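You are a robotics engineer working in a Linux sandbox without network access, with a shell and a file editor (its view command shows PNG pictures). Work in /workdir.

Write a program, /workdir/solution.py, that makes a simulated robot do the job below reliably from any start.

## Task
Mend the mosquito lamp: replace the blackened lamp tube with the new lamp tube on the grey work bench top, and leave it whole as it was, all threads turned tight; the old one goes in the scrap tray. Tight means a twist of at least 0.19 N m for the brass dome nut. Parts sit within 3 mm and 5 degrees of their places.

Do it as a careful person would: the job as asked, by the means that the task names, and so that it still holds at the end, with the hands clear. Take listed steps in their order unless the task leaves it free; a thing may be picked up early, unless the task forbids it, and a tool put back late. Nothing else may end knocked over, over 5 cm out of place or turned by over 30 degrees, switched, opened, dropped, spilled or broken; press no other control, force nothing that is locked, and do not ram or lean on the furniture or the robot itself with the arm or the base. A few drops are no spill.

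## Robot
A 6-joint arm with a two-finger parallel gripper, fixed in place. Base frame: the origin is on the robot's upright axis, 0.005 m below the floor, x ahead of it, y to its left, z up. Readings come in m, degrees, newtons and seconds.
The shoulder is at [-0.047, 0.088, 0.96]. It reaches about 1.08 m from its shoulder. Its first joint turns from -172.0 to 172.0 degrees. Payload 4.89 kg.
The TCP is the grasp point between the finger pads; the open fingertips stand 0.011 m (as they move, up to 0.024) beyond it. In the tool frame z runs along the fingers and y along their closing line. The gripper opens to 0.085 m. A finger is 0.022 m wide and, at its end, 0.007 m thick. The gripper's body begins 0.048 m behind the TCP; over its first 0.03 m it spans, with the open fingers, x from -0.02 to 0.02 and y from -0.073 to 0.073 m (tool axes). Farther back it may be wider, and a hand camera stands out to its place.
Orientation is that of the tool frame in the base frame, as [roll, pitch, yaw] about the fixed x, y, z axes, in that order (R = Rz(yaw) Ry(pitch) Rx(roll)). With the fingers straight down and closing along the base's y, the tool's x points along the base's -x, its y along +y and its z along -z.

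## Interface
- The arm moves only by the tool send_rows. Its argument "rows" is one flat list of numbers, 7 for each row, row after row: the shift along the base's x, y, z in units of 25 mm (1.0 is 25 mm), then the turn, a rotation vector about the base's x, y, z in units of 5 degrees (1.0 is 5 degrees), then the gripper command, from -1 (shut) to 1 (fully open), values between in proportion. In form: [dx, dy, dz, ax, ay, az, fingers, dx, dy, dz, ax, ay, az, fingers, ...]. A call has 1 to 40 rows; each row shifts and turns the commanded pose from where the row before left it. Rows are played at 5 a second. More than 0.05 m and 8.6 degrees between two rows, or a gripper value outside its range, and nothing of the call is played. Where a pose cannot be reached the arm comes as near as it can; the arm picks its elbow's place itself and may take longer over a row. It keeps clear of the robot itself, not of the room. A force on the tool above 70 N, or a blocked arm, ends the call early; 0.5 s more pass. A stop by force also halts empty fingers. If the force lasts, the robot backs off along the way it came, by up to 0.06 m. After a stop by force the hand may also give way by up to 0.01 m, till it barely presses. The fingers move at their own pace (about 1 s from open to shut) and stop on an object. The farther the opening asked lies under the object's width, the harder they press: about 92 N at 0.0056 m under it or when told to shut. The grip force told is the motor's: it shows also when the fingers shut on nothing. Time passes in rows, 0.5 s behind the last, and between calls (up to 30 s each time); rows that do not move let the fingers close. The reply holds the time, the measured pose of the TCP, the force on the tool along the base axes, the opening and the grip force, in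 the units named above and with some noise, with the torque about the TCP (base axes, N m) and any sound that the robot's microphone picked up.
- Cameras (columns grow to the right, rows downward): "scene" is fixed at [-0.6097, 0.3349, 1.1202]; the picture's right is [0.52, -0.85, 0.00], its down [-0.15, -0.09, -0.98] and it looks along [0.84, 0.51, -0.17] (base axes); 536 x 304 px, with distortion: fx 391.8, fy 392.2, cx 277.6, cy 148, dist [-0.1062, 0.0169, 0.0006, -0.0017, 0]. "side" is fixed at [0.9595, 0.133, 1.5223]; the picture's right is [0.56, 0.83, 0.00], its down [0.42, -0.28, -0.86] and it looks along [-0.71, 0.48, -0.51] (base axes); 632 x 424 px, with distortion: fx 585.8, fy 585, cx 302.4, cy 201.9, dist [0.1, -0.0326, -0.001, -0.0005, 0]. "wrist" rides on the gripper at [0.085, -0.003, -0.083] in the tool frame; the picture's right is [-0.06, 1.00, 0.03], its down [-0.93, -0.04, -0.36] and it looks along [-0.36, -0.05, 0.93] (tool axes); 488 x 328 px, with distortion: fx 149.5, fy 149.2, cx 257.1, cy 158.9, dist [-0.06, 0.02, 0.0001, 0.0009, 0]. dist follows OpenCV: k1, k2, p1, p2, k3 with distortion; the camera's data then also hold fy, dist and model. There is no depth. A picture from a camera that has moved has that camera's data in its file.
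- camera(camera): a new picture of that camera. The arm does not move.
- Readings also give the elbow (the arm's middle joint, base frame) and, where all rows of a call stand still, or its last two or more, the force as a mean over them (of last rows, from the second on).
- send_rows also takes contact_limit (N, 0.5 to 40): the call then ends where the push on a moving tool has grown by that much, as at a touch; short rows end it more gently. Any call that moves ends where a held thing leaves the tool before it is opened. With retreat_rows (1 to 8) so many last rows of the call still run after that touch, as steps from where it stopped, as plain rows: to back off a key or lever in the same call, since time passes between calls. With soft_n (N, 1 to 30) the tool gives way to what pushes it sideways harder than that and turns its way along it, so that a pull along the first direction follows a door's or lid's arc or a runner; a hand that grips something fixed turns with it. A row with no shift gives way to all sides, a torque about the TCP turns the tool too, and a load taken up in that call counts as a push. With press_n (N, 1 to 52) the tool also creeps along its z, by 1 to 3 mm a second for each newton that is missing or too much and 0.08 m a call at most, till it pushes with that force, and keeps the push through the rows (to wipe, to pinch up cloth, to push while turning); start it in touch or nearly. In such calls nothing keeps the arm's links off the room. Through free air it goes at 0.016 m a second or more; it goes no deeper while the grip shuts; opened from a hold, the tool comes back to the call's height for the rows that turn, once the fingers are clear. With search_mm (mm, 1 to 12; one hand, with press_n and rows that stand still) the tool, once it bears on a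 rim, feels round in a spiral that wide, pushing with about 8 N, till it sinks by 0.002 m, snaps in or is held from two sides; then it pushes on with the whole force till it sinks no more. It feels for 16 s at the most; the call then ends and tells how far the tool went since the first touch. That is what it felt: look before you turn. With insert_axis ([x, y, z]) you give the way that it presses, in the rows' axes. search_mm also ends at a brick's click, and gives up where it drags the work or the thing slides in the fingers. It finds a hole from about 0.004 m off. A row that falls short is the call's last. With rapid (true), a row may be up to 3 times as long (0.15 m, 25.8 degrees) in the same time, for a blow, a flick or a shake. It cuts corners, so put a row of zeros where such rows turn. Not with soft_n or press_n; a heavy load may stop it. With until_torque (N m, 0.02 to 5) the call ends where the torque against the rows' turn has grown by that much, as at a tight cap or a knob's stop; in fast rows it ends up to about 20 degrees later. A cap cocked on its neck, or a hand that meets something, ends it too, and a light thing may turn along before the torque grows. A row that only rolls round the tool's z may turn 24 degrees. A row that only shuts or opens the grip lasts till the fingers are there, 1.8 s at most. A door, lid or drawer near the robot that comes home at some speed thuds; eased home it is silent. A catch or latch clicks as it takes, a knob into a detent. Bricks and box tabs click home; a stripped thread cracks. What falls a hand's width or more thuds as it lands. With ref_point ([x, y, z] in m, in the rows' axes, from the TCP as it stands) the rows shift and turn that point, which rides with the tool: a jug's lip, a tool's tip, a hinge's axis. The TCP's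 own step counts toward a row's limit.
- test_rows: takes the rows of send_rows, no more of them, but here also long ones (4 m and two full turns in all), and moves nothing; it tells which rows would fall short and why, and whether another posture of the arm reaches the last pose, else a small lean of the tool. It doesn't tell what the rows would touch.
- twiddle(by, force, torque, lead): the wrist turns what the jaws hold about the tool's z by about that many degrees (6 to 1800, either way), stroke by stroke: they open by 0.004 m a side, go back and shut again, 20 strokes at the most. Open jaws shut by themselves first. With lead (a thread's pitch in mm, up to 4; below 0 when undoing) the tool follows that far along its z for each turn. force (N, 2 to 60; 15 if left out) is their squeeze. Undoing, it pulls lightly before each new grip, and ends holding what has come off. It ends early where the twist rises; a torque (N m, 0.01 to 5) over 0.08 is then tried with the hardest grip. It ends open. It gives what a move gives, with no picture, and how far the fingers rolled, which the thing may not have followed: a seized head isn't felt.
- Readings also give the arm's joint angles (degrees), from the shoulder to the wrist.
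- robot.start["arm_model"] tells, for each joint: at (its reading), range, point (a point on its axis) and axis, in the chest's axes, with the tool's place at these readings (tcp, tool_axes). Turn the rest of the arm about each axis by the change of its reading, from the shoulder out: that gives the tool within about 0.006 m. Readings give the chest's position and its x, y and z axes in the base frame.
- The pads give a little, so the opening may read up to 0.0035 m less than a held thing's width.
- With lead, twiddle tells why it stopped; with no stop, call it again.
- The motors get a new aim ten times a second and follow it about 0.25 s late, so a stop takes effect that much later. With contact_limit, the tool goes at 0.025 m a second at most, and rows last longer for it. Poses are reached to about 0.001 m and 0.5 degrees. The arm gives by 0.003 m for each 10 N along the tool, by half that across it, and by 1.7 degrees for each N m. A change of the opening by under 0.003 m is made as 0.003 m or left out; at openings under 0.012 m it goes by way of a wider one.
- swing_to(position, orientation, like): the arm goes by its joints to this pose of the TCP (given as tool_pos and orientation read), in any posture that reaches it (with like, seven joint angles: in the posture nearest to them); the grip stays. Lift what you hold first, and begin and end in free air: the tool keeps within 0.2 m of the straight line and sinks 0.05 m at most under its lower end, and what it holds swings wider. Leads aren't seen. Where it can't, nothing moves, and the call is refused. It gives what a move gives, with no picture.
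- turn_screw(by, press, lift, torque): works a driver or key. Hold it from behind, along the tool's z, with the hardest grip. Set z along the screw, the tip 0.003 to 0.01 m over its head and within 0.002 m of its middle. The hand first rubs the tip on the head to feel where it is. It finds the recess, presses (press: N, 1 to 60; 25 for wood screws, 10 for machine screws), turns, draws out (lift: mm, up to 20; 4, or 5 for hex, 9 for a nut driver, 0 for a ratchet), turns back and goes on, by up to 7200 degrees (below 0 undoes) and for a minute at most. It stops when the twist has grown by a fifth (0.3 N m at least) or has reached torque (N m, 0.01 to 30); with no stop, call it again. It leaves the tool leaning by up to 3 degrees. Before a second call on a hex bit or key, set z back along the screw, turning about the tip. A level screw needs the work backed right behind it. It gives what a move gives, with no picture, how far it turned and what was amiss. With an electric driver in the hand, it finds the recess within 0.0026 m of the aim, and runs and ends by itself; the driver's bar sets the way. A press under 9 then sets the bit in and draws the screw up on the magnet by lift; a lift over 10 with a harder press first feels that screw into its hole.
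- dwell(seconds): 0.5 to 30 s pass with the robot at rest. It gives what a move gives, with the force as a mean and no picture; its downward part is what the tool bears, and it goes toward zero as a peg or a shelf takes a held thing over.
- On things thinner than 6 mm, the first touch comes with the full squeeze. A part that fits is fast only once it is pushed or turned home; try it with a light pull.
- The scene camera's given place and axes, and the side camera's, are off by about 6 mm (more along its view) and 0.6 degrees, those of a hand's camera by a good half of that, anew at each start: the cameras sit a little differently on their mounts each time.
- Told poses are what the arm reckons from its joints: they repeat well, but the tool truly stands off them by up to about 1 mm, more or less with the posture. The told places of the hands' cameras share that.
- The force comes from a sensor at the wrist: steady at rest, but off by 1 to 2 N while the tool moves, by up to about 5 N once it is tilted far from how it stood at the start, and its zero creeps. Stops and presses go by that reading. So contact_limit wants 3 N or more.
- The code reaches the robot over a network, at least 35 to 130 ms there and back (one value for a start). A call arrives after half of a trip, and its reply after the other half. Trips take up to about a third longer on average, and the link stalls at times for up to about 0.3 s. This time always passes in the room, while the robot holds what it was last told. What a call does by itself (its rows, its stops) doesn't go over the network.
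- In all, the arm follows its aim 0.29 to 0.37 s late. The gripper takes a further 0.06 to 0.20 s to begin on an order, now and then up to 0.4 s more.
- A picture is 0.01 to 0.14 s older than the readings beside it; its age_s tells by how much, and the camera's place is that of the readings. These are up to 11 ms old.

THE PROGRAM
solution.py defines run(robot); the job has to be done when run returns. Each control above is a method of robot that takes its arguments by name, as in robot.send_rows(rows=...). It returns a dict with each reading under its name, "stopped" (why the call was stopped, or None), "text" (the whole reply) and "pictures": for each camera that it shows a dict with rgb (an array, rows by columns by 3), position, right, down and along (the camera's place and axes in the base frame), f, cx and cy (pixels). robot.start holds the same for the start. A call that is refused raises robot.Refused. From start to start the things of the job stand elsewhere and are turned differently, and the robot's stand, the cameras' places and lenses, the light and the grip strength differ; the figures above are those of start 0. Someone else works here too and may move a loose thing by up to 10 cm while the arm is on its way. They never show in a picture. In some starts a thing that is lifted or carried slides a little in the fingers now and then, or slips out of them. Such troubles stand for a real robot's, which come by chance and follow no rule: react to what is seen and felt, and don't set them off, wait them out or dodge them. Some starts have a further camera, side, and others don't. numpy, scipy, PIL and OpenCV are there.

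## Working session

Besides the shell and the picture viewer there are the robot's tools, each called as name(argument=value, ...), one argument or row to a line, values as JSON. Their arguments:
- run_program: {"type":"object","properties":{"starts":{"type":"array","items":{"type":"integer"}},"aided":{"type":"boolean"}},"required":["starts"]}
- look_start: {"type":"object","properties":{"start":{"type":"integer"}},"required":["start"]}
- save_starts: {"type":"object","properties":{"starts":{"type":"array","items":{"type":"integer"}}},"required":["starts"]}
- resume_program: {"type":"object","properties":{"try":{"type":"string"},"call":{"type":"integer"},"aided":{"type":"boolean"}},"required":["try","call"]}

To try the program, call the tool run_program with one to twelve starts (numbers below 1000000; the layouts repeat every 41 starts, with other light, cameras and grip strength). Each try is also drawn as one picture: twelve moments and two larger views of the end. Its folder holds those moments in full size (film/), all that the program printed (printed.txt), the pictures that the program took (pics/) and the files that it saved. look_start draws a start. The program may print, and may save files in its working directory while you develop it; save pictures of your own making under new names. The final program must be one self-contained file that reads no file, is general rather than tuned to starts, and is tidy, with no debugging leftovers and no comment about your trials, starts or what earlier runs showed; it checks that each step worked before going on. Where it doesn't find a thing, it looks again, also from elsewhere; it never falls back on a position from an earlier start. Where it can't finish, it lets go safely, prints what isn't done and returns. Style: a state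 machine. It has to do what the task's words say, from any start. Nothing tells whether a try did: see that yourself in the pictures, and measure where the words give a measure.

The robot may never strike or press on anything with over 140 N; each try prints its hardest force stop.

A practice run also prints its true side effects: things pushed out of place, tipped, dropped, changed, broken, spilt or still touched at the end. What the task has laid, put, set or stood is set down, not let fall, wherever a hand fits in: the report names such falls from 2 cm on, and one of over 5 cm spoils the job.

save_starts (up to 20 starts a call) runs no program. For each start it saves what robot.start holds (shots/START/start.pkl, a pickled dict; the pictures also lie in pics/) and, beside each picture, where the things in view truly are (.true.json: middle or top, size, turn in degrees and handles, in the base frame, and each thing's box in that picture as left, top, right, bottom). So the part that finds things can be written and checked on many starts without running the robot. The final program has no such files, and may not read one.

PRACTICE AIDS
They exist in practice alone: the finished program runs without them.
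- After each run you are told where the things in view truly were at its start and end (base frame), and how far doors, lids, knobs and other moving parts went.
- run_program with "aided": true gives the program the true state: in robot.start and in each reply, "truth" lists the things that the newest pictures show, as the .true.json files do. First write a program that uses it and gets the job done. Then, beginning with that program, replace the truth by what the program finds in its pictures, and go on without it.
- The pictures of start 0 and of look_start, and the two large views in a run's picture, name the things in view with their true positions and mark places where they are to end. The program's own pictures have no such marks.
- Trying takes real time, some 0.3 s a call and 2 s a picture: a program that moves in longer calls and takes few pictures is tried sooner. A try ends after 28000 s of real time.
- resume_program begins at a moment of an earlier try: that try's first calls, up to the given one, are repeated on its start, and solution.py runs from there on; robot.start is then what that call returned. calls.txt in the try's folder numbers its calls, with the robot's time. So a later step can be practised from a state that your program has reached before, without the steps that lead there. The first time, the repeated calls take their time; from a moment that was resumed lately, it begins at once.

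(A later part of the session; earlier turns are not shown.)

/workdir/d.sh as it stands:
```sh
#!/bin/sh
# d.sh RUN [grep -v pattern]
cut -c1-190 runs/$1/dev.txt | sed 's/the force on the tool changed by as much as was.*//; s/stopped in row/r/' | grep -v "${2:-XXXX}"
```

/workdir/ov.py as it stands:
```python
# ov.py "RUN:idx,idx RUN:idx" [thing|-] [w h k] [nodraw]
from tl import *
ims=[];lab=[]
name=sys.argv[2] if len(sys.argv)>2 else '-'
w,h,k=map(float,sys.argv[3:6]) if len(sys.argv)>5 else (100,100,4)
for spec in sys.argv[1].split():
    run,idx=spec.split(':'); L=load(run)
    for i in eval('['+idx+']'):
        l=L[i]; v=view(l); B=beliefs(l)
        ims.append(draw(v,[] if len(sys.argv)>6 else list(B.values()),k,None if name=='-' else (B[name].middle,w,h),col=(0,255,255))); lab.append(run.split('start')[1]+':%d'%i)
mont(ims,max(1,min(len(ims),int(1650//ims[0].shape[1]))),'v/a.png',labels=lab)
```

run_program(
  starts=[20,21,22,23,24,25,26,27,28,29,30],
  aided=true,
)

```text
start 20: the program ran to its end; ended at 973 s after 457 calls; force stops 0; side effects: none; picture: runs/029_start20/film.png
truly, at the start (base frame, m): mosquito lamp base middle [0.122, 0.726, 0.814], turned -16.0 degrees; lamp tube middle [-0.035, 0.848, 0.784], turned 137.0 degrees; lamp tube middle [0.101, 0.731, 0.803], turned -16.0 degrees; lamp cage middle [0.122, 0.726, 0.809], turned -16.0 degrees; lamp roof middle [0.122, 0.726, 0.867], turned -16.0 degrees; brass dome nut middle [0.122, 0.726, 0.89], turned 109.0 degrees; blackened lamp tube middle [0.143, 0.72, 0.803], turned -16.0 degrees; scrap tray top [0.314, 0.782, 0.743], turned -6.0 degrees
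truly, at the end (base frame, m): mosquito lamp base middle [0.122, 0.726, 0.814], turned -15.0 degrees; lamp tube middle [0.143, 0.721, 0.803], turned 165.0 degrees; lamp tube middle [0.102, 0.732, 0.803], turned -15.0 degrees; lamp cage middle [0.122, 0.727, 0.809], turned -15.0 degrees; lamp roof middle [0.122, 0.727, 0.867], turned -15.0 degrees; brass dome nut middle [0.122, 0.726, 0.888], turned 91.0 degrees; blackened lamp tube middle [0.319, 0.78, 0.749], turned 174.0 degrees; scrap tray top [0.312, 0.783, 0.743], turned -6.0 degrees; scrap tray middle [0.312, 0.783, 0.752], turned -6.0 degrees; tennis ball middle [-0.19, 0.725, 0.776], turned -51.0 degrees; lamp leaflet middle [0.125, 1.105, 0.874], turned -8.0 degrees; brown lost property dish middle [-0.19, 0.725, 0.752], turned -51.0 degrees
The lamp is mended; its nut took a twist of 0.30 N m.

start 21: the program ran to its end; ended at 1031 s after 473 calls; force stops 0; side effects: none; picture: runs/029_start21/film.png
truly, at the start (base frame, m): mosquito lamp base middle [0.179, 0.822, 0.811], turned -31.0 degrees; lamp tube middle [0.292, 0.705, 0.78], turned -109.0 degrees; lamp tube middle [0.16, 0.833, 0.799], turned -31.0 degrees; lamp cage middle [0.179, 0.822, 0.806], turned -31.0 degrees; lamp roof middle [0.179, 0.822, 0.864], turned -31.0 degrees; brass dome nut middle [0.179, 0.822, 0.886], turned -48.0 degrees; blackened lamp tube middle [0.197, 0.81, 0.799], turned -31.0 degrees; scrap tray top [0.379, 0.803, 0.738], turned 8.0 degrees
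truly, at the end (base frame, m): mosquito lamp base middle [0.179, 0.821, 0.811], turned -30.0 degrees; lamp tube middle [0.198, 0.811, 0.799], turned -30.0 degrees; lamp tube middle [0.161, 0.832, 0.799], turned -30.0 degrees; lamp cage middle [0.179, 0.821, 0.806], turned -30.0 degrees; lamp roof middle [0.18, 0.821, 0.864], turned -30.0 degrees; brass dome nut middle [0.179, 0.821, 0.885], turned -79.0 degrees; blackened lamp tube middle [0.375, 0.801, 0.745], turned 8.0 degrees; scrap tray top [0.38, 0.804, 0.738], turned 8.0 degrees; lamp leaflet middle [0.18, 1.099, 0.873], turned 4.0 degrees; scrap tray middle [0.38, 0.804, 0.749], turned 8.0 degrees; tennis ball middle [-0.101, 0.768, 0.771], turned 12.0 degrees; brown lost property dish middle [-0.101, 0.768, 0.747], turned 12.0 degrees; pink pump middle [-0.168, 0.915, 0.797], turned -6.0 degrees
The lamp is mended; its nut took a twist of 0.30 N m.

start 22: the program ran to its end; ended at 1032 s after 473 calls; force stops 0; side effects: none; picture: runs/029_start22/film.png
truly, at the start (base frame, m): mosquito lamp base middle [0.033, 0.798, 0.824], turned -18.0 degrees; lamp tube middle [-0.033, 0.953, 0.794], turned 155.0 degrees; lamp tube middle [0.013, 0.805, 0.813], turned -18.0 degrees; lamp cage middle [0.033, 0.798, 0.819], turned -18.0 degrees; lamp roof middle [0.033, 0.798, 0.877], turned -18.0 degrees; brass dome nut middle [0.033, 0.798, 0.898], turned -18.0 degrees; blackened lamp tube middle [0.054, 0.792, 0.813], turned -18.0 degrees; scrap tray top [0.257, 0.874, 0.752], turned -12.0 degrees
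truly, at the end (base frame, m): mosquito lamp base middle [0.034, 0.798, 0.824], turned -17.0 degrees; lamp tube middle [0.054, 0.792, 0.813], turned -17.0 degrees; lamp tube middle [0.013, 0.804, 0.813], turned -17.0 degrees; lamp cage middle [0.034, 0.798, 0.819], turned -17.0 degrees; lamp roof middle [0.034, 0.799, 0.877], turned -16.0 degrees; brass dome nut middle [0.034, 0.798, 0.898], turned -43.0 degrees; blackened lamp tube middle [0.254, 0.875, 0.759], turned -12.0 degrees; scrap tray top [0.257, 0.875, 0.752], turned -12.0 degrees; tennis ball middle [-0.227, 0.855, 0.785], turned -21.0 degrees; scrap tray middle [0.257, 0.875, 0.763], turned -12.0 degrees; brown lost property dish middle [-0.227, 0.855, 0.761], turned -21.0 degrees; lamp leaflet middle [0.041, 1.145, 0.873], turned 6.0 degrees
The lamp is mended; its nut took a twist of 0.30 N m.

start 23: the program ran to its end; ended at 1280 s after 600 calls; force stops 0; side effects: none; picture: runs/029_start23/film.png
truly, at the start (base frame, m): mosquito lamp base middle [0.502, 0.582, 0.825], turned -25.0 degrees; lamp tube middle [0.457, 0.819, 0.793], turned 9.0 degrees; lamp tube middle [0.481, 0.592, 0.812], turned -25.0 degrees; lamp cage middle [0.502, 0.582, 0.819], turned -25.0 degrees; lamp roof middle [0.502, 0.582, 0.881], turned -25.0 degrees; brass dome nut middle [0.502, 0.582, 0.903], turned -25.0 degrees; blackened lamp tube middle [0.522, 0.573, 0.812], turned -25.0 degrees; scrap tray top [0.601, 0.723, 0.748], turned 123.0 degrees
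truly, at the end (base frame, m): mosquito lamp base middle [0.501, 0.583, 0.825], turned -24.0 degrees; lamp tube middle [0.522, 0.574, 0.812], turned 155.0 degrees; lamp tube middle [0.481, 0.592, 0.812], turned -24.0 degrees; lamp cage middle [0.501, 0.583, 0.819], turned -24.0 degrees; lamp roof middle [0.501, 0.583, 0.881], turned -23.0 degrees; brass dome nut middle [0.501, 0.583, 0.903], turned 55.0 degrees; blackened lamp tube middle [0.605, 0.718, 0.756], turned -57.0 degrees; scrap tray top [0.601, 0.723, 0.748], turned 123.0 degrees; scrap tray middle [0.601, 0.723, 0.759], turned 123.0 degrees; tennis ball middle [0.299, 0.686, 0.781], turned -75.0 degrees; brown lost property dish middle [0.299, 0.686, 0.756], turned -75.0 degrees; lamp leaflet middle [0.677, 0.889, 0.875], turned -34.0 degrees; yellow pump head middle [0.352, 0.852, 0.755], turned -62.0 degrees
fit_nut: the dome nut is not where it was
The lamp is mended; its nut took a twist of 0.30 N m.

start 24: the program ran to its end; ended at 1013 s after 473 calls; force stops 0; side effects: none; picture: runs/029_start24/film.png
truly, at the start (base frame, m): mosquito lamp base middle [0.37, 0.48, 0.826], turned -43.0 degrees; lamp tube middle [0.457, 0.385, 0.795], turned -115.0 degrees; lamp tube middle [0.354, 0.495, 0.814], turned -43.0 degrees; lamp cage middle [0.37, 0.48, 0.821], turned -43.0 degrees; lamp roof middle [0.37, 0.48, 0.88], turned -43.0 degrees; brass dome nut middle [0.37, 0.48, 0.903], turned 137.0 degrees; blackened lamp tube middle [0.386, 0.465, 0.814], turned -43.0 degrees; scrap tray top [0.593, 0.428, 0.752], turned 54.0 degrees; thumb nut middle [0.173, 0.697, 0.76], turned -41.0 degrees; tennis ball middle [0.275, 0.604, 0.786], turned -32.0 degrees; brown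 lost property dish middle [0.275, 0.604, 0.761], turned -32.0 degrees; thumb nut middle [0.113, 0.81, 0.76], turned -98.0 degrees; yellow pump head middle [0.262, 0.726, 0.76], turned 0.0 degrees; pink pump head middle [0.176, 0.8, 0.76], turned -4.0 degrees
truly, at the end (base frame, m): mosquito lamp base middle [0.37, 0.48, 0.826], turned -43.0 degrees; lamp tube middle [0.387, 0.465, 0.814], turned -43.0 degrees; lamp tube middle [0.354, 0.495, 0.814], turned -43.0 degrees; lamp cage middle [0.37, 0.481, 0.821], turned -43.0 degrees; lamp roof middle [0.37, 0.481, 0.88], turned -42.0 degrees; brass dome nut middle [0.37, 0.48, 0.902], turned 136.0 degrees; blackened lamp tube middle [0.596, 0.433, 0.759], turned -126.0 degrees; scrap tray top [0.593, 0.428, 0.752], turned 54.0 degrees; tennis ball middle [0.275, 0.604, 0.786], turned -32.0 degrees; brown lost property dish middle [0.275, 0.604, 0.761], turned -32.0 degrees; scrap tray middle [0.593, 0.428, 0.762], turned 54.0 degrees; yellow pump head middle [0.262, 0.726, 0.76], turned 0.0 degrees; pink pump middle [0.353, 0.833, 0.812], turned -42.0 degrees; thumb nut middle [0.173, 0.697, 0.76], turned -41.0 degrees
The lamp is mended; its nut took a twist of 0.30 N m.

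start 25: the program ran to its end; ended at 1065 s after 505 calls; force stops 0; side effects: none; picture: runs/029_start25/film.png
truly, at the start (base frame, m): mosquito lamp base middle [0.003, 0.696, 0.823], turned 1.0 degrees; lamp tube middle [-0.165, 0.729, 0.792], turned -70.0 degrees; lamp tube middle [-0.018, 0.696, 0.811], turned 1.0 degrees; lamp cage middle [0.003, 0.696, 0.817], turned 1.0 degrees; lamp roof middle [0.003, 0.696, 0.875], turned 1.0 degrees; brass dome nut middle [0.003, 0.696, 0.897], turned -128.0 degrees; blackened lamp tube middle [0.024, 0.696, 0.811], turned 1.0 degrees; scrap tray top [-0.018, 0.884, 0.75], turned -104.0 degrees; tennis ball middle [-0.352, 0.642, 0.783], turned 6.0 degrees; brown lost property dish middle [-0.352, 0.642, 0.759], turned 6.0 degrees; thumb nut middle [-0.446, 0.647, 0.757], turned 6.0 degrees
truly, at the end (base frame, m): mosquito lamp base middle [0.004, 0.697, 0.823], turned 2.0 degrees; lamp tube middle [0.026, 0.698, 0.811], turned 2.0 degrees; lamp tube middle [-0.017, 0.696, 0.811], turned 2.0 degrees; lamp cage middle [0.004, 0.697, 0.817], turned 2.0 degrees; lamp roof middle [0.004, 0.698, 0.875], turned 2.0 degrees; brass dome nut middle [0.004, 0.697, 0.896], turned 24.0 degrees; blackened lamp tube middle [-0.02, 0.877, 0.757], turned -104.0 degrees; scrap tray top [-0.018, 0.886, 0.75], turned -104.0 degrees; scrap tray middle [-0.018, 0.886, 0.76], turned -104.0 degrees
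fit_roof: the roof is not where it was
The lamp is mended; its nut took a twist of 0.30 N m.

start 26: the program ran to its end; ended at 1037 s after 474 calls; force stops 0; side effects: none; picture: runs/029_start26/film.png
truly, at the start (base frame, m): mosquito lamp base middle [0.615, 0.68, 0.82], turned -67.0 degrees; lamp tube middle [0.482, 0.891, 0.788], turned 64.0 degrees; lamp tube middle [0.606, 0.7, 0.807], turned -67.0 degrees; lamp cage middle [0.615, 0.68, 0.814], turned -67.0 degrees; lamp roof middle [0.615, 0.68, 0.875], turned -67.0 degrees; brass dome nut middle [0.615, 0.68, 0.898], turned -134.0 degrees; blackened lamp tube middle [0.624, 0.659, 0.807], turned -67.0 degrees; scrap tray top [0.77, 0.601, 0.743], turned -34.0 degrees
truly, at the end (base frame, m): mosquito lamp base middle [0.615, 0.68, 0.82], turned -67.0 degrees; lamp tube middle [0.623, 0.658, 0.807], turned -68.0 degrees; lamp tube middle [0.606, 0.7, 0.807], turned -67.0 degrees; lamp cage middle [0.615, 0.68, 0.814], turned -68.0 degrees; lamp roof middle [0.615, 0.679, 0.875], turned -69.0 degrees; brass dome nut middle [0.615, 0.68, 0.897], turned 11.0 degrees; blackened lamp tube middle [0.765, 0.602, 0.75], turned 145.0 degrees; scrap tray top [0.772, 0.6, 0.743], turned -34.0 degrees; lamp leaflet middle [0.773, 0.876, 0.88], turned -29.0 degrees; scrap tray middle [0.772, 0.6, 0.753], turned -34.0 degrees; tennis ball middle [0.317, 0.793, 0.777], turned 9.0 degrees
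The lamp is mended; its nut took a twist of 0.30 N m.

start 27: the program ran to its end; ended at 1115 s after 513 calls; force stops 0; side effects: none; picture: runs/029_start27/film.png
truly, at the start (base frame, m): mosquito lamp base middle [0.218, 0.776, 0.816], turned -12.0 degrees; lamp tube middle [0.121, 0.925, 0.783], turned -98.0 degrees; lamp tube middle [0.196, 0.78, 0.803], turned -12.0 degrees; lamp cage middle [0.218, 0.776, 0.81], turned -12.0 degrees; lamp roof middle [0.218, 0.776, 0.872], turned -12.0 degrees; brass dome nut middle [0.218, 0.776, 0.895], turned 21.0 degrees; blackened lamp tube middle [0.24, 0.771, 0.803], turned -12.0 degrees; scrap tray top [0.398, 0.838, 0.739], turned -6.0 degrees; thumb nut middle [-0.21, 0.77, 0.746], turned -38.0 degrees; thumb nut middle [-0.302, 0.767, 0.746], turned -26.0 degrees
truly, at the end (base frame, m): mosquito lamp base middle [0.218, 0.776, 0.816], turned -12.0 degrees; lamp tube middle [0.24, 0.771, 0.803], turned -11.0 degrees; lamp tube middle [0.195, 0.78, 0.803], turned -12.0 degrees; lamp cage middle [0.217, 0.775, 0.81], turned -12.0 degrees; lamp roof middle [0.217, 0.775, 0.872], turned -11.0 degrees; brass dome nut middle [0.218, 0.776, 0.894], turned 89.0 degrees; blackened lamp tube middle [0.393, 0.838, 0.746], turned 174.0 degrees; scrap tray top [0.398, 0.838, 0.739], turned -6.0 degrees; scrap tray middle [0.398, 0.838, 0.75], turned -6.0 degrees; tennis ball middle [-0.104, 0.799, 0.772], turned 27.0 degrees
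The lamp is mended; its nut took a twist of 0.30 N m.

start 28: the program ran to its end; ended at 995 s after 460 calls; force stops 0; side effects: none; picture: runs/029_start28/film.png
truly, at the start (base frame, m): mosquito lamp base middle [0.246, 0.645, 0.83], turned -41.0 degrees; lamp tube middle [0.074, 0.804, 0.797], turned -51.0 degrees; lamp tube middle [0.229, 0.66, 0.817], turned -41.0 degrees; lamp cage middle [0.246, 0.645, 0.824], turned -41.0 degrees; lamp roof middle [0.246, 0.645, 0.886], turned -41.0 degrees; brass dome nut middle [0.246, 0.645, 0.91], turned 42.0 degrees; blackened lamp tube middle [0.264, 0.63, 0.817], turned -41.0 degrees; scrap tray top [0.273, 0.804, 0.752], turned 119.0 degrees
truly, at the end (base frame, m): mosquito lamp base middle [0.247, 0.646, 0.83], turned -40.0 degrees; lamp tube middle [0.265, 0.632, 0.817], turned -40.0 degrees; lamp tube middle [0.229, 0.661, 0.817], turned -40.0 degrees; lamp cage middle [0.247, 0.646, 0.824], turned -41.0 degrees; lamp roof middle [0.246, 0.646, 0.886], turned -40.0 degrees; brass dome nut middle [0.247, 0.646, 0.909], turned 22.0 degrees; blackened lamp tube middle [0.276, 0.799, 0.76], turned 119.0 degrees; scrap tray top [0.273, 0.804, 0.752], turned 119.0 degrees; scrap tray middle [0.273, 0.804, 0.762], turned 119.0 degrees
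The lamp is mended; its nut took a twist of 0.30 N m.

start 29: the program ran to its end; ended at 1157 s after 593 calls; force stops 0; side effects: none; picture: runs/029_start29/film.png
truly, at the start (base frame, m): mosquito lamp base middle [0.395, 0.476, 0.814], turned -66.0 degrees; lamp tube middle [0.446, 0.647, 0.784], turned 111.0 degrees; lamp tube middle [0.386, 0.495, 0.802], turned -66.0 degrees; lamp cage middle [0.395, 0.476, 0.808], turned -66.0 degrees; lamp roof middle [0.395, 0.476, 0.866], turned -66.0 degrees; brass dome nut middle [0.395, 0.476, 0.887], turned -66.0 degrees; blackened lamp tube middle [0.404, 0.457, 0.802], turned -66.0 degrees; scrap tray top [0.544, 0.63, 0.742], turned 49.0 degrees; tennis ball middle [0.167, 0.648, 0.775], turned -10.0 degrees; brown lost property dish middle [0.167, 0.648, 0.751], turned -10.0 degrees
truly, at the end (base frame, m): mosquito lamp base middle [0.395, 0.476, 0.814], turned -66.0 degrees; lamp tube middle [0.404, 0.457, 0.802], turned 114.0 degrees; lamp tube middle [0.387, 0.496, 0.802], turned -66.0 degrees; lamp cage middle [0.395, 0.477, 0.808], turned -65.0 degrees; lamp roof middle [0.396, 0.477, 0.866], turned -64.0 degrees; brass dome nut middle [0.395, 0.476, 0.887], turned 28.0 degrees; blackened lamp tube middle [0.547, 0.631, 0.749], turned 49.0 degrees; scrap tray top [0.542, 0.627, 0.742], turned 48.0 degrees; scrap tray middle [0.542, 0.627, 0.753], turned 48.0 degrees; tennis ball middle [0.167, 0.648, 0.775], turned -10.0 degrees; brown lost property dish middle [0.167, 0.648, 0.751], turned -10.0 degrees
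The lamp is mended; its nut took a twist of 0.23 N m.

start 30: the program ran to its end; ended at 640 s after 240 calls; force stops 0; side effects: none; picture: runs/029_start30/film.png
truly, at the start (base frame, m): mosquito lamp base middle [0.129, 0.748, 0.823], turned 18.0 degrees; lamp tube middle [-0.062, 0.94, 0.793], turned -46.0 degrees; lamp tube middle [0.109, 0.742, 0.812], turned 18.0 degrees; lamp cage middle [0.129, 0.748, 0.818], turned 18.0 degrees; lamp roof middle [0.129, 0.748, 0.876], turned 18.0 degrees; brass dome nut middle [0.129, 0.748, 0.897], turned -80.0 degrees; blackened lamp tube middle [0.149, 0.755, 0.812], turned 18.0 degrees; scrap tray top [0.258, 0.876, 0.752], turned -2.0 degrees
truly, at the end (base frame, m): mosquito lamp base middle [0.129, 0.748, 0.823], turned 18.0 degrees; lamp tube middle [-0.026, 0.884, 0.793], turned 74.0 degrees; lamp tube middle [0.109, 0.742, 0.812], turned 18.0 degrees; lamp cage middle [0.057, 0.852, 0.8], turned 45.0 degrees; lamp roof middle [-0.047, 0.757, 0.759], turned 16.0 degrees; brass dome nut middle [0.266, 0.693, 0.758], turned 7.0 degrees; blackened lamp tube middle [0.254, 0.876, 0.759], turned 178.0 degrees; scrap tray top [0.258, 0.876, 0.752], turned -2.0 degrees; lamp leaflet middle [0.118, 1.093, 0.881], turned -3.0 degrees; tennis ball middle [-0.218, 0.854, 0.785], turned -25.0 degrees; brown lost property dish middle [-0.218, 0.854, 0.76], turned -25.0 degrees; scrap tray middle [0.258, 0.876, 0.762], turned -2.0 degrees; pink pump middle [-0.286, 0.992, 0.813], turned -6.0 degrees; yellow pump head middle [-0.31, 0.872, 0.759], turned -34.0 degrees; yellow pump middle [-0.342, 0.998, 0.813], turned -6.0 degrees; thumb nut middle [-0.325, 0.799, 0.758], turned 6.0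 degrees
fit_new_tube: the new tube did not come to rest on the bench
fit_new_tube: the new tube did not come to rest on the bench
fit_new_tube: the new tube did not come to rest on the bench
fit_new_tube: the new tube did not come to rest on the bench
fit_new_tube: the new tube did not come to rest on the bench
fit_new_tube: the new tube did not come to rest on the bench
Not done: the new tube is not on the lamp; the cage is not on the lamp; the roof is not on the lamp; the dome nut is not on the lamp; the dome nut is not tightened
```

```bash
cd /workdir && python st.py '029_*' m | cut -c1-330 | sed 's/scrap_old_tube\[0,0\]//'; ./d.sh 029_start30 | sed -n '/STATE fit_new/,$p' | cut -c1-175 | head -24
```

```text
029_start20  c0.00 slid:tube[-1.0,-0.7,2.3] c0.20 s:new_tube slid:cage[-0.5,0.3,4.4] s:cage slid:nut[-0.1,-0.2,-2.8] (119) T=T (114) T=T (106)
029_start21  c0.00 c0.25 (-36) T=T (-47) T=T (-49)
029_start22  c0.00 c0.25 (-6) T=T (-24) T=T (-26)
029_start23  nut[0,1] c0.00 c0.30 slid:tube[-0.0,0.0,0.0] s:new_tube s:cage <fit_nut: the dome nut is not where it was> (93) T=T (81) T=T (79)
   moved brass dome nut 104 fit_nut [0.082 0.017 0.   ]
029_start24  c0.00 c0.31 (-167) T=T (-180) T=T (179)
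029_start25  roof[0,1] slid:roof[0.0,-0.0,0.0] c0.00 c0.31 s:new_tube slid:cage[-0.8,-0.1,5.8] <fit_roof: the roof is not where it was> (49) T=F (32) T=T (27) T=T (22)
   moved lamp roof 52 fit_roof [-0.061 -0.003  0.   ]
029_start26  c0.00 c0.33 s:new_tube slid:cage[-0.7,0.0,7.5] s:cage s:roof (93) T=T (82) T=T (78)
029_start27  c0.00 c0.30 s:roof (106) T=T (102) T=T (101)
029_start28  c0.00 c0.32 slid:cage[-1.0,-0.7,2.9] s:cage (80) T=T (71) T=T (62)
029_start29  slid:roof[0.0,0.0,0.0] c0.00 c0.31 slid:roof[0.0,-0.0,0.0] (105) T=F (99) T=F (96) T=F (95) T=T (95) T=T (94)
029_start30  recover[0,0,0,0,0] c0.00 c0.23 slid:tube[-21.4,0.9,12.7] <fit_new_tube: the new tube did not come to rest on the bench> slid:tube[0.5,0.2,2.7] <fit_new_tube: the new tube did not come to rest on the bench> <fit_new_tube: the new tube did not come to rest on the bench> slid:tube[-13.2,1.1,18.5] <fi
 424.6 #182 STATE fit_new_tube
 433.4 #186   recognise new tube pic 37 2 0.53/0.74@0 0.43/0.75@3 0.43/0.59@3 0.39/0.00@284 ERR[0.0 0.5 0.3] yaw 1.3 tilt 0.0/0
 446.2 #189   confirm new tube pic 38 0.63 0.63/0.80@0 0.47/0.56@7 d [0.8 0.4] 0.0 ERR[0.8 1.0 0.3] yaw 1.4 tilt 0.0/0
 455.7 #193   close new tube gap-w -0.0 34.5 [-0.31  0.77 -0.23] j6 -134
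 468.5 #197   study new tube pic 39 0.14 0.46 0.42 0.43 0.49 0.21 0.12 0.47 ERR[2.5 -5.4 -0.8] yaw 0.0 tilt 0.3/5 SLID [-21.4 0.9 12.7] [0.0 -10.2 -1.4] -> ERR[-1.8 0.8 -20.9]
 483.9 #199     touch False bottom -15.7
 483.9 #199 PRINT fit_new_tube: the new tube did not come to rest on the bench
 483.9 #199 STATE recover
 497.1 #204   study new tube pic 40 0.08 0.27 0.20 0.24 0.25 0.24 0.19 0.15 ERR[-2.3 -0.8 -21.2] yaw 0.9 tilt 0.5/5 SLID [0.5 0.2 2.7] [-0.0 0.2 -0.2] -> ERR[-3.9 -1.1 -23.3] 
 513.1 #206     touch False bottom -14.2
 513.1 #206 PRINT fit_new_tube: the new tube did not come to rest on the bench
 513.1 #206 STATE recover
 526.0 #211   study new tube pic 41 0.16 0.17 0.18 0.17 0.18 0.17 0.16 0.08 ERR[-2.9 2.0 -23.5] yaw 1.1 tilt 0.3/5 
 542.1 #213     touch False bottom -15.8
 542.1 #213 PRINT fit_new_tube: the new tube did not come to rest on the bench
 542.1 #213 STATE recover
 559.0 #219   study new tube pic 42 0.40 0.47 0.48 0.43 0.46 0.51 0.51 0.49 ERR[2.9 -0.9 -23.0] yaw 1.9 tilt 0.1/5 SLID [-13.2 1.1 18.5] [-0.0 -0.5 -0.7] -> ERR[1.1 -0.9 -45.6
 574.1 #221     touch False bottom -14.7
 574.1 #221 PRINT fit_new_tube: the new tube did not come to rest on the bench
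 574.1 #221 STATE recover
 588.7 #226   study new tube pic 43 0.00 0.17 0.15 0.12 0.12 0.11 0.11 0.14 ERR[-3.3 3.6 -46.2] yaw 2.1 tilt 4.4/9 SLID [5.0 1.6 3.2] [-0.0 2.6 -1.5] -> ERR[-7.3 3.7 -46.5] ya
 604.6 #228     touch False bottom -16.2
 604.6 #228 PRINT fit_new_tube: the new tube did not come to rest on the bench
 604.6 #228 STATE recover
```

View /workdir/runs/029_start30/film.png

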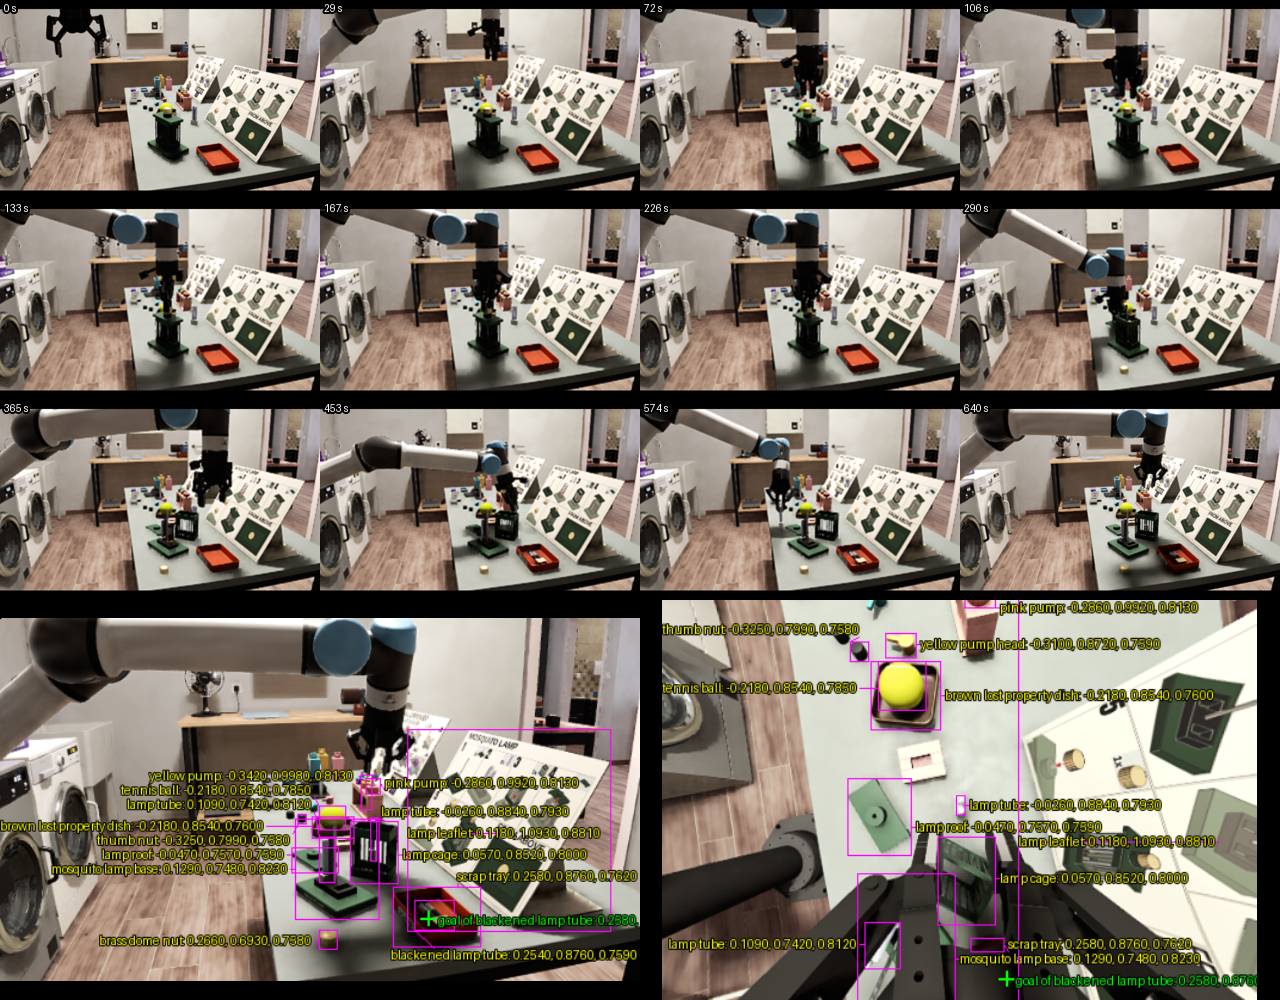

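```bash
cd /workdir && python ov.py "029_start30:38,39,42 029_start26:39 029_start22:39 029_start23:39" "new tube" 130 130 4; for s in 22 23 26 27; do ./d.sh 029_start$s | sed -n '/STATE fit_new/,/STATE fit_cage/p' | grep "close\|study\|touch" | head -3 | cut -c1-150; done
```

```text
 481.0 #211   close new tube gap-w 0.0 39.7 [ 0.64  0.25 -1.37] j6 23
 492.1 #215   study new tube pic 39 0.73 0.77 0.76 0.72 0.51 0.50 0.49 0.47 ERR[0.2 0.2 0.6] yaw -0.2 tilt 0.1/0 
 505.4 #217     touch True bottom -0.2
 675.5 #303   close new tube gap-w -0.2 27.7 [-0.37 -0.2   0.47] j6 46
 685.5 #307   study new tube pic 79 0.57 0.59 0.55 0.55 0.37 0.34 0.33 0.32 ERR[-0.0 -0.3 0.6] yaw 1.8 tilt 0.2/0 
 698.9 #309     touch True bottom -0.3
 479.8 #211   close new tube gap-w 0.0 18.9 [-1.24  0.03  0.37] j6 -8
 490.9 #215   study new tube pic 39 0.63 0.64 0.62 0.57 0.47 0.45 0.45 0.43 ERR[-0.6 1.2 0.1] yaw 0.1 tilt 0.2/0 
 504.3 #217     touch True bottom 0.0
 516.8 #231   close new tube gap-w -0.2 18.4 [0.45 0.28 0.8 ] j6 -4
 527.7 #235   study new tube pic 39 0.62 0.63 0.57 0.57 0.34 0.32 0.32 0.30 ERR[0.6 0.6 -0.1] yaw -0.9 tilt 0.3/0 
 541.2 #237     touch True bottom -0.2Traceback (most recent call last):
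  File "/workdir/ov.py", line 10, in <module>
    ims.append(draw(v,[] if len(sys.argv)>6 else list(B.values()),k,None if name=='-' else (B[name].middle,w,h),col=(0,255,255))); lab.append(run.split('start')[1]+':%d'%i)
                                                                                            ~^^^^^^
KeyError: 'new tube'
```

View /workdir/v/a.png

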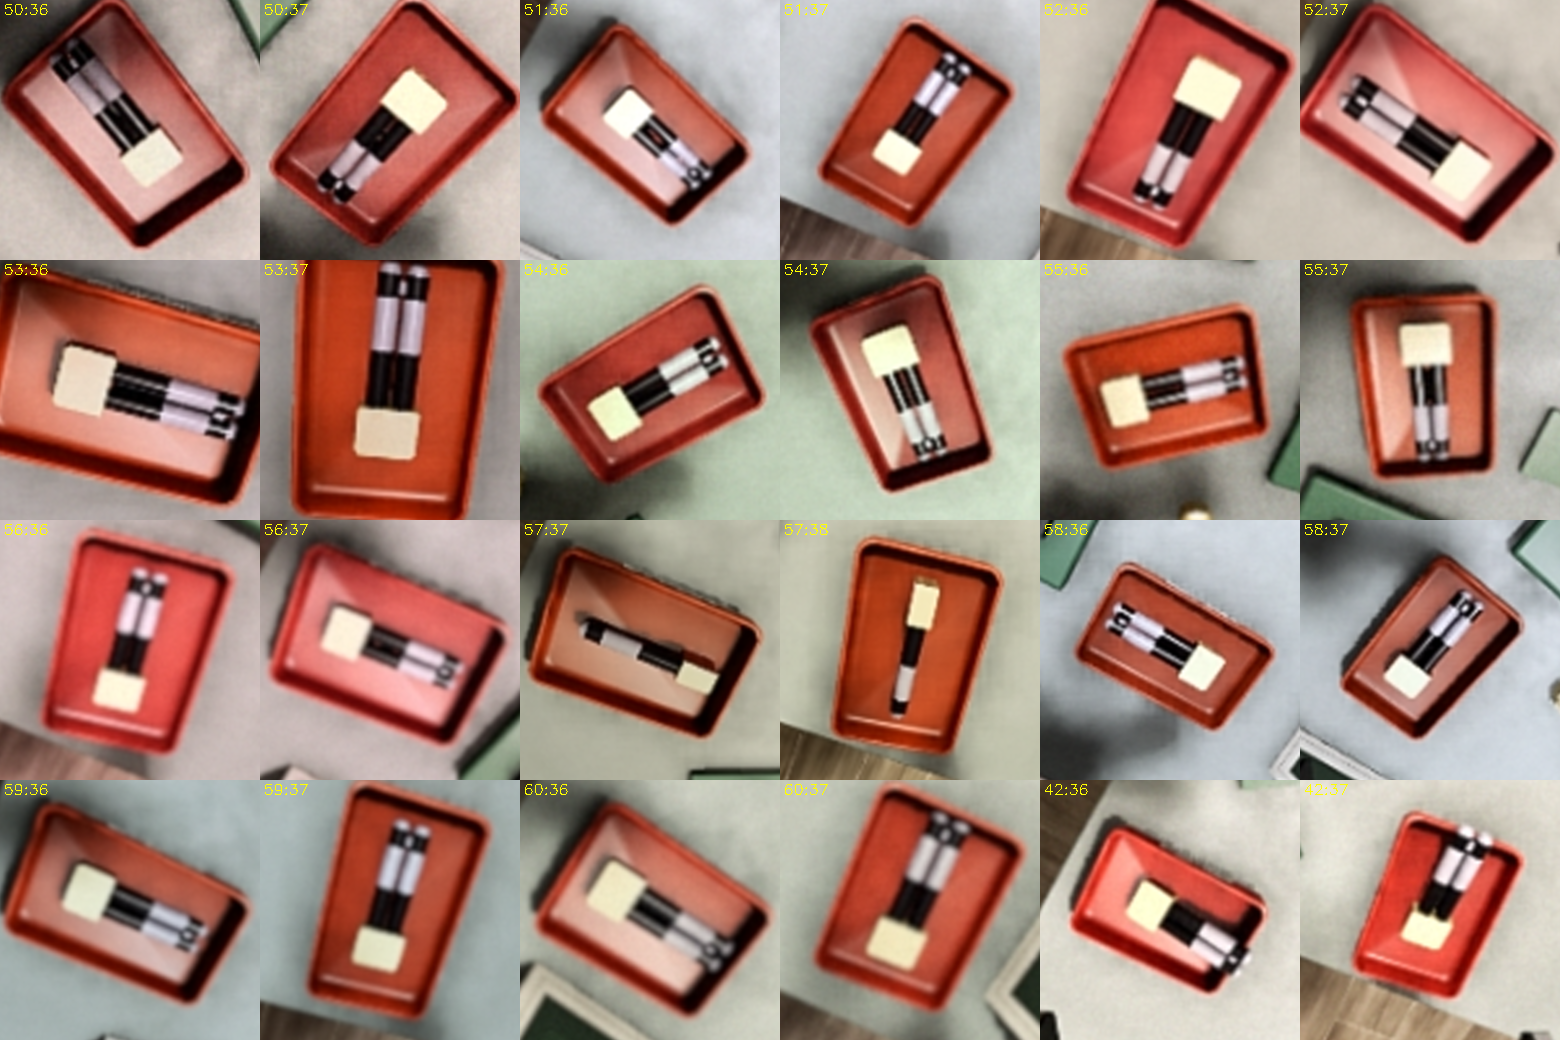

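```bash
cd /workdir && python ov.py "029_start30:38,39,42 029_start26:39" "new tube" 120 120 3.3; ./d.sh 029_start23 | head -12 | cut -c1-170; grep -h "  found" runs/029_*/dev.txt | cut -c1-120
```

```text
   0.0 #0 STATE find_lamp
 216.8 #102   found 0.69/0.83@0 0.59/0.00@1528 0.51/0.00@1500 0.50/0.00@1493 ERR[-4.2 -3.9 5.3] yaw -0.1 tilt 0.0/0
 216.8 #102 STATE measure_lamp
 249.3 #112   confirm lamp base pic 54 0.61 0.61/0.72@0 0.33/0.76@31 d [-0.0 -0.2] 0.0 ERR[-0.3 0.7 4.2] yaw -0.3 tilt 0.0/0
 252.0 #114       stop r 31: 
 258.9 #114     touch True None
 260.2 #115   lamp ERR[-0.2 0.9 0.3] yaw -0.4 tilt 0.0/0 scale 1.016 [1.7 1.3 4.8] [-0.4 -0.1 -0.0]
 260.2 #115 STATE survey_bench
 268.5 #119   recognise scrap tray pic 56 2 0.84/0.94@0 0.50/0.74@24 0.48/0.69@28 0.44/0.57@18 ERR[-0.2 -1.5 -0.3] yaw -0.3 tilt 0.0/0
 278.1 #123   recognise new tube pic 58 2 0.52/0.84@0 0.35/0.65@3 0.33/0.67@4 0.27/0.57@6 ERR[-0.1 0.5 0.4] yaw -0.7 tilt 0.0/0
 278.1 #123 STATE remove_nut
 283.7 #125   confirm lamp base pic 59 0.65 0.65/0.67@0 0.35/0.68@33 d [-0.0 -0.1] 0.0 ERR[-0.3 0.8 0.3] yaw -0.4 tilt 0.0/0
  38.1 #20   found 0.77/0.81@0 0.43/0.83@24 0.41/0.77@27 0.38/0.72@32 ERR[0.7 1.5 4.0] yaw 0.4 tilt 0.0/0
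  35.0 #20   found 0.72/0.82@0 0.39/0.76@35 0.38/0.64@40 0.36/0.78@27 ERR[-0.1 -6.6 5.4] yaw 0.6 tilt 0.0/0
  37.4 #20   found 0.71/0.75@0 0.45/0.77@29 0.39/0.00@651 0.38/0.73@26 ERR[4.4 -0.8 0.6] yaw 0.3 tilt 0.0/0
 216.8 #102   found 0.69/0.83@0 0.59/0.00@1528 0.51/0.00@1500 0.50/0.00@1493 ERR[-4.2 -3.9 5.3] yaw -0.1 tilt 0.0/0
  40.6 #20   found 0.79/0.71@0 0.38/0.73@30 0.38/0.00@347 0.35/0.65@21 ERR[-2.5 -4.1 -1.4] yaw -0.1 tilt 0.0/0
  37.6 #20   found 0.75/0.75@0 0.50/0.75@9 0.46/0.77@12 0.41/0.76@24 ERR[5.0 -2.5 0.5] yaw 0.1 tilt 0.0/0
  36.3 #20   found 0.72/0.78@0 0.45/0.81@31 0.39/0.74@29 0.38/0.76@29 ERR[-5.7 -2.9 3.8] yaw 0.0 tilt 0.0/0
  38.2 #20   found 0.81/0.81@0 0.43/0.77@28 0.42/0.78@32 0.38/0.70@4 ERR[-0.6 -4.5 2.7] yaw 0.2 tilt 0.0/0
  37.0 #20   found 0.78/0.74@0 0.41/0.73@42 0.39/0.62@39 0.39/0.47@367 ERR[2.1 2.1 -7.6] yaw -0.0 tilt 0.0/0
  39.8 #20   found 0.71/0.61@0 0.42/0.73@29 0.41/0.58@29 0.37/0.57@26 ERR[-3.0 -0.5 -0.6] yaw 0.9 tilt 0.0/0
  37.7 #20   found 0.72/0.77@0 0.49/0.00@923 0.49/0.00@913 0.37/0.73@22 ERR[-1.9 -3.0 2.5] yaw 1.0 tilt 0.0/0
```

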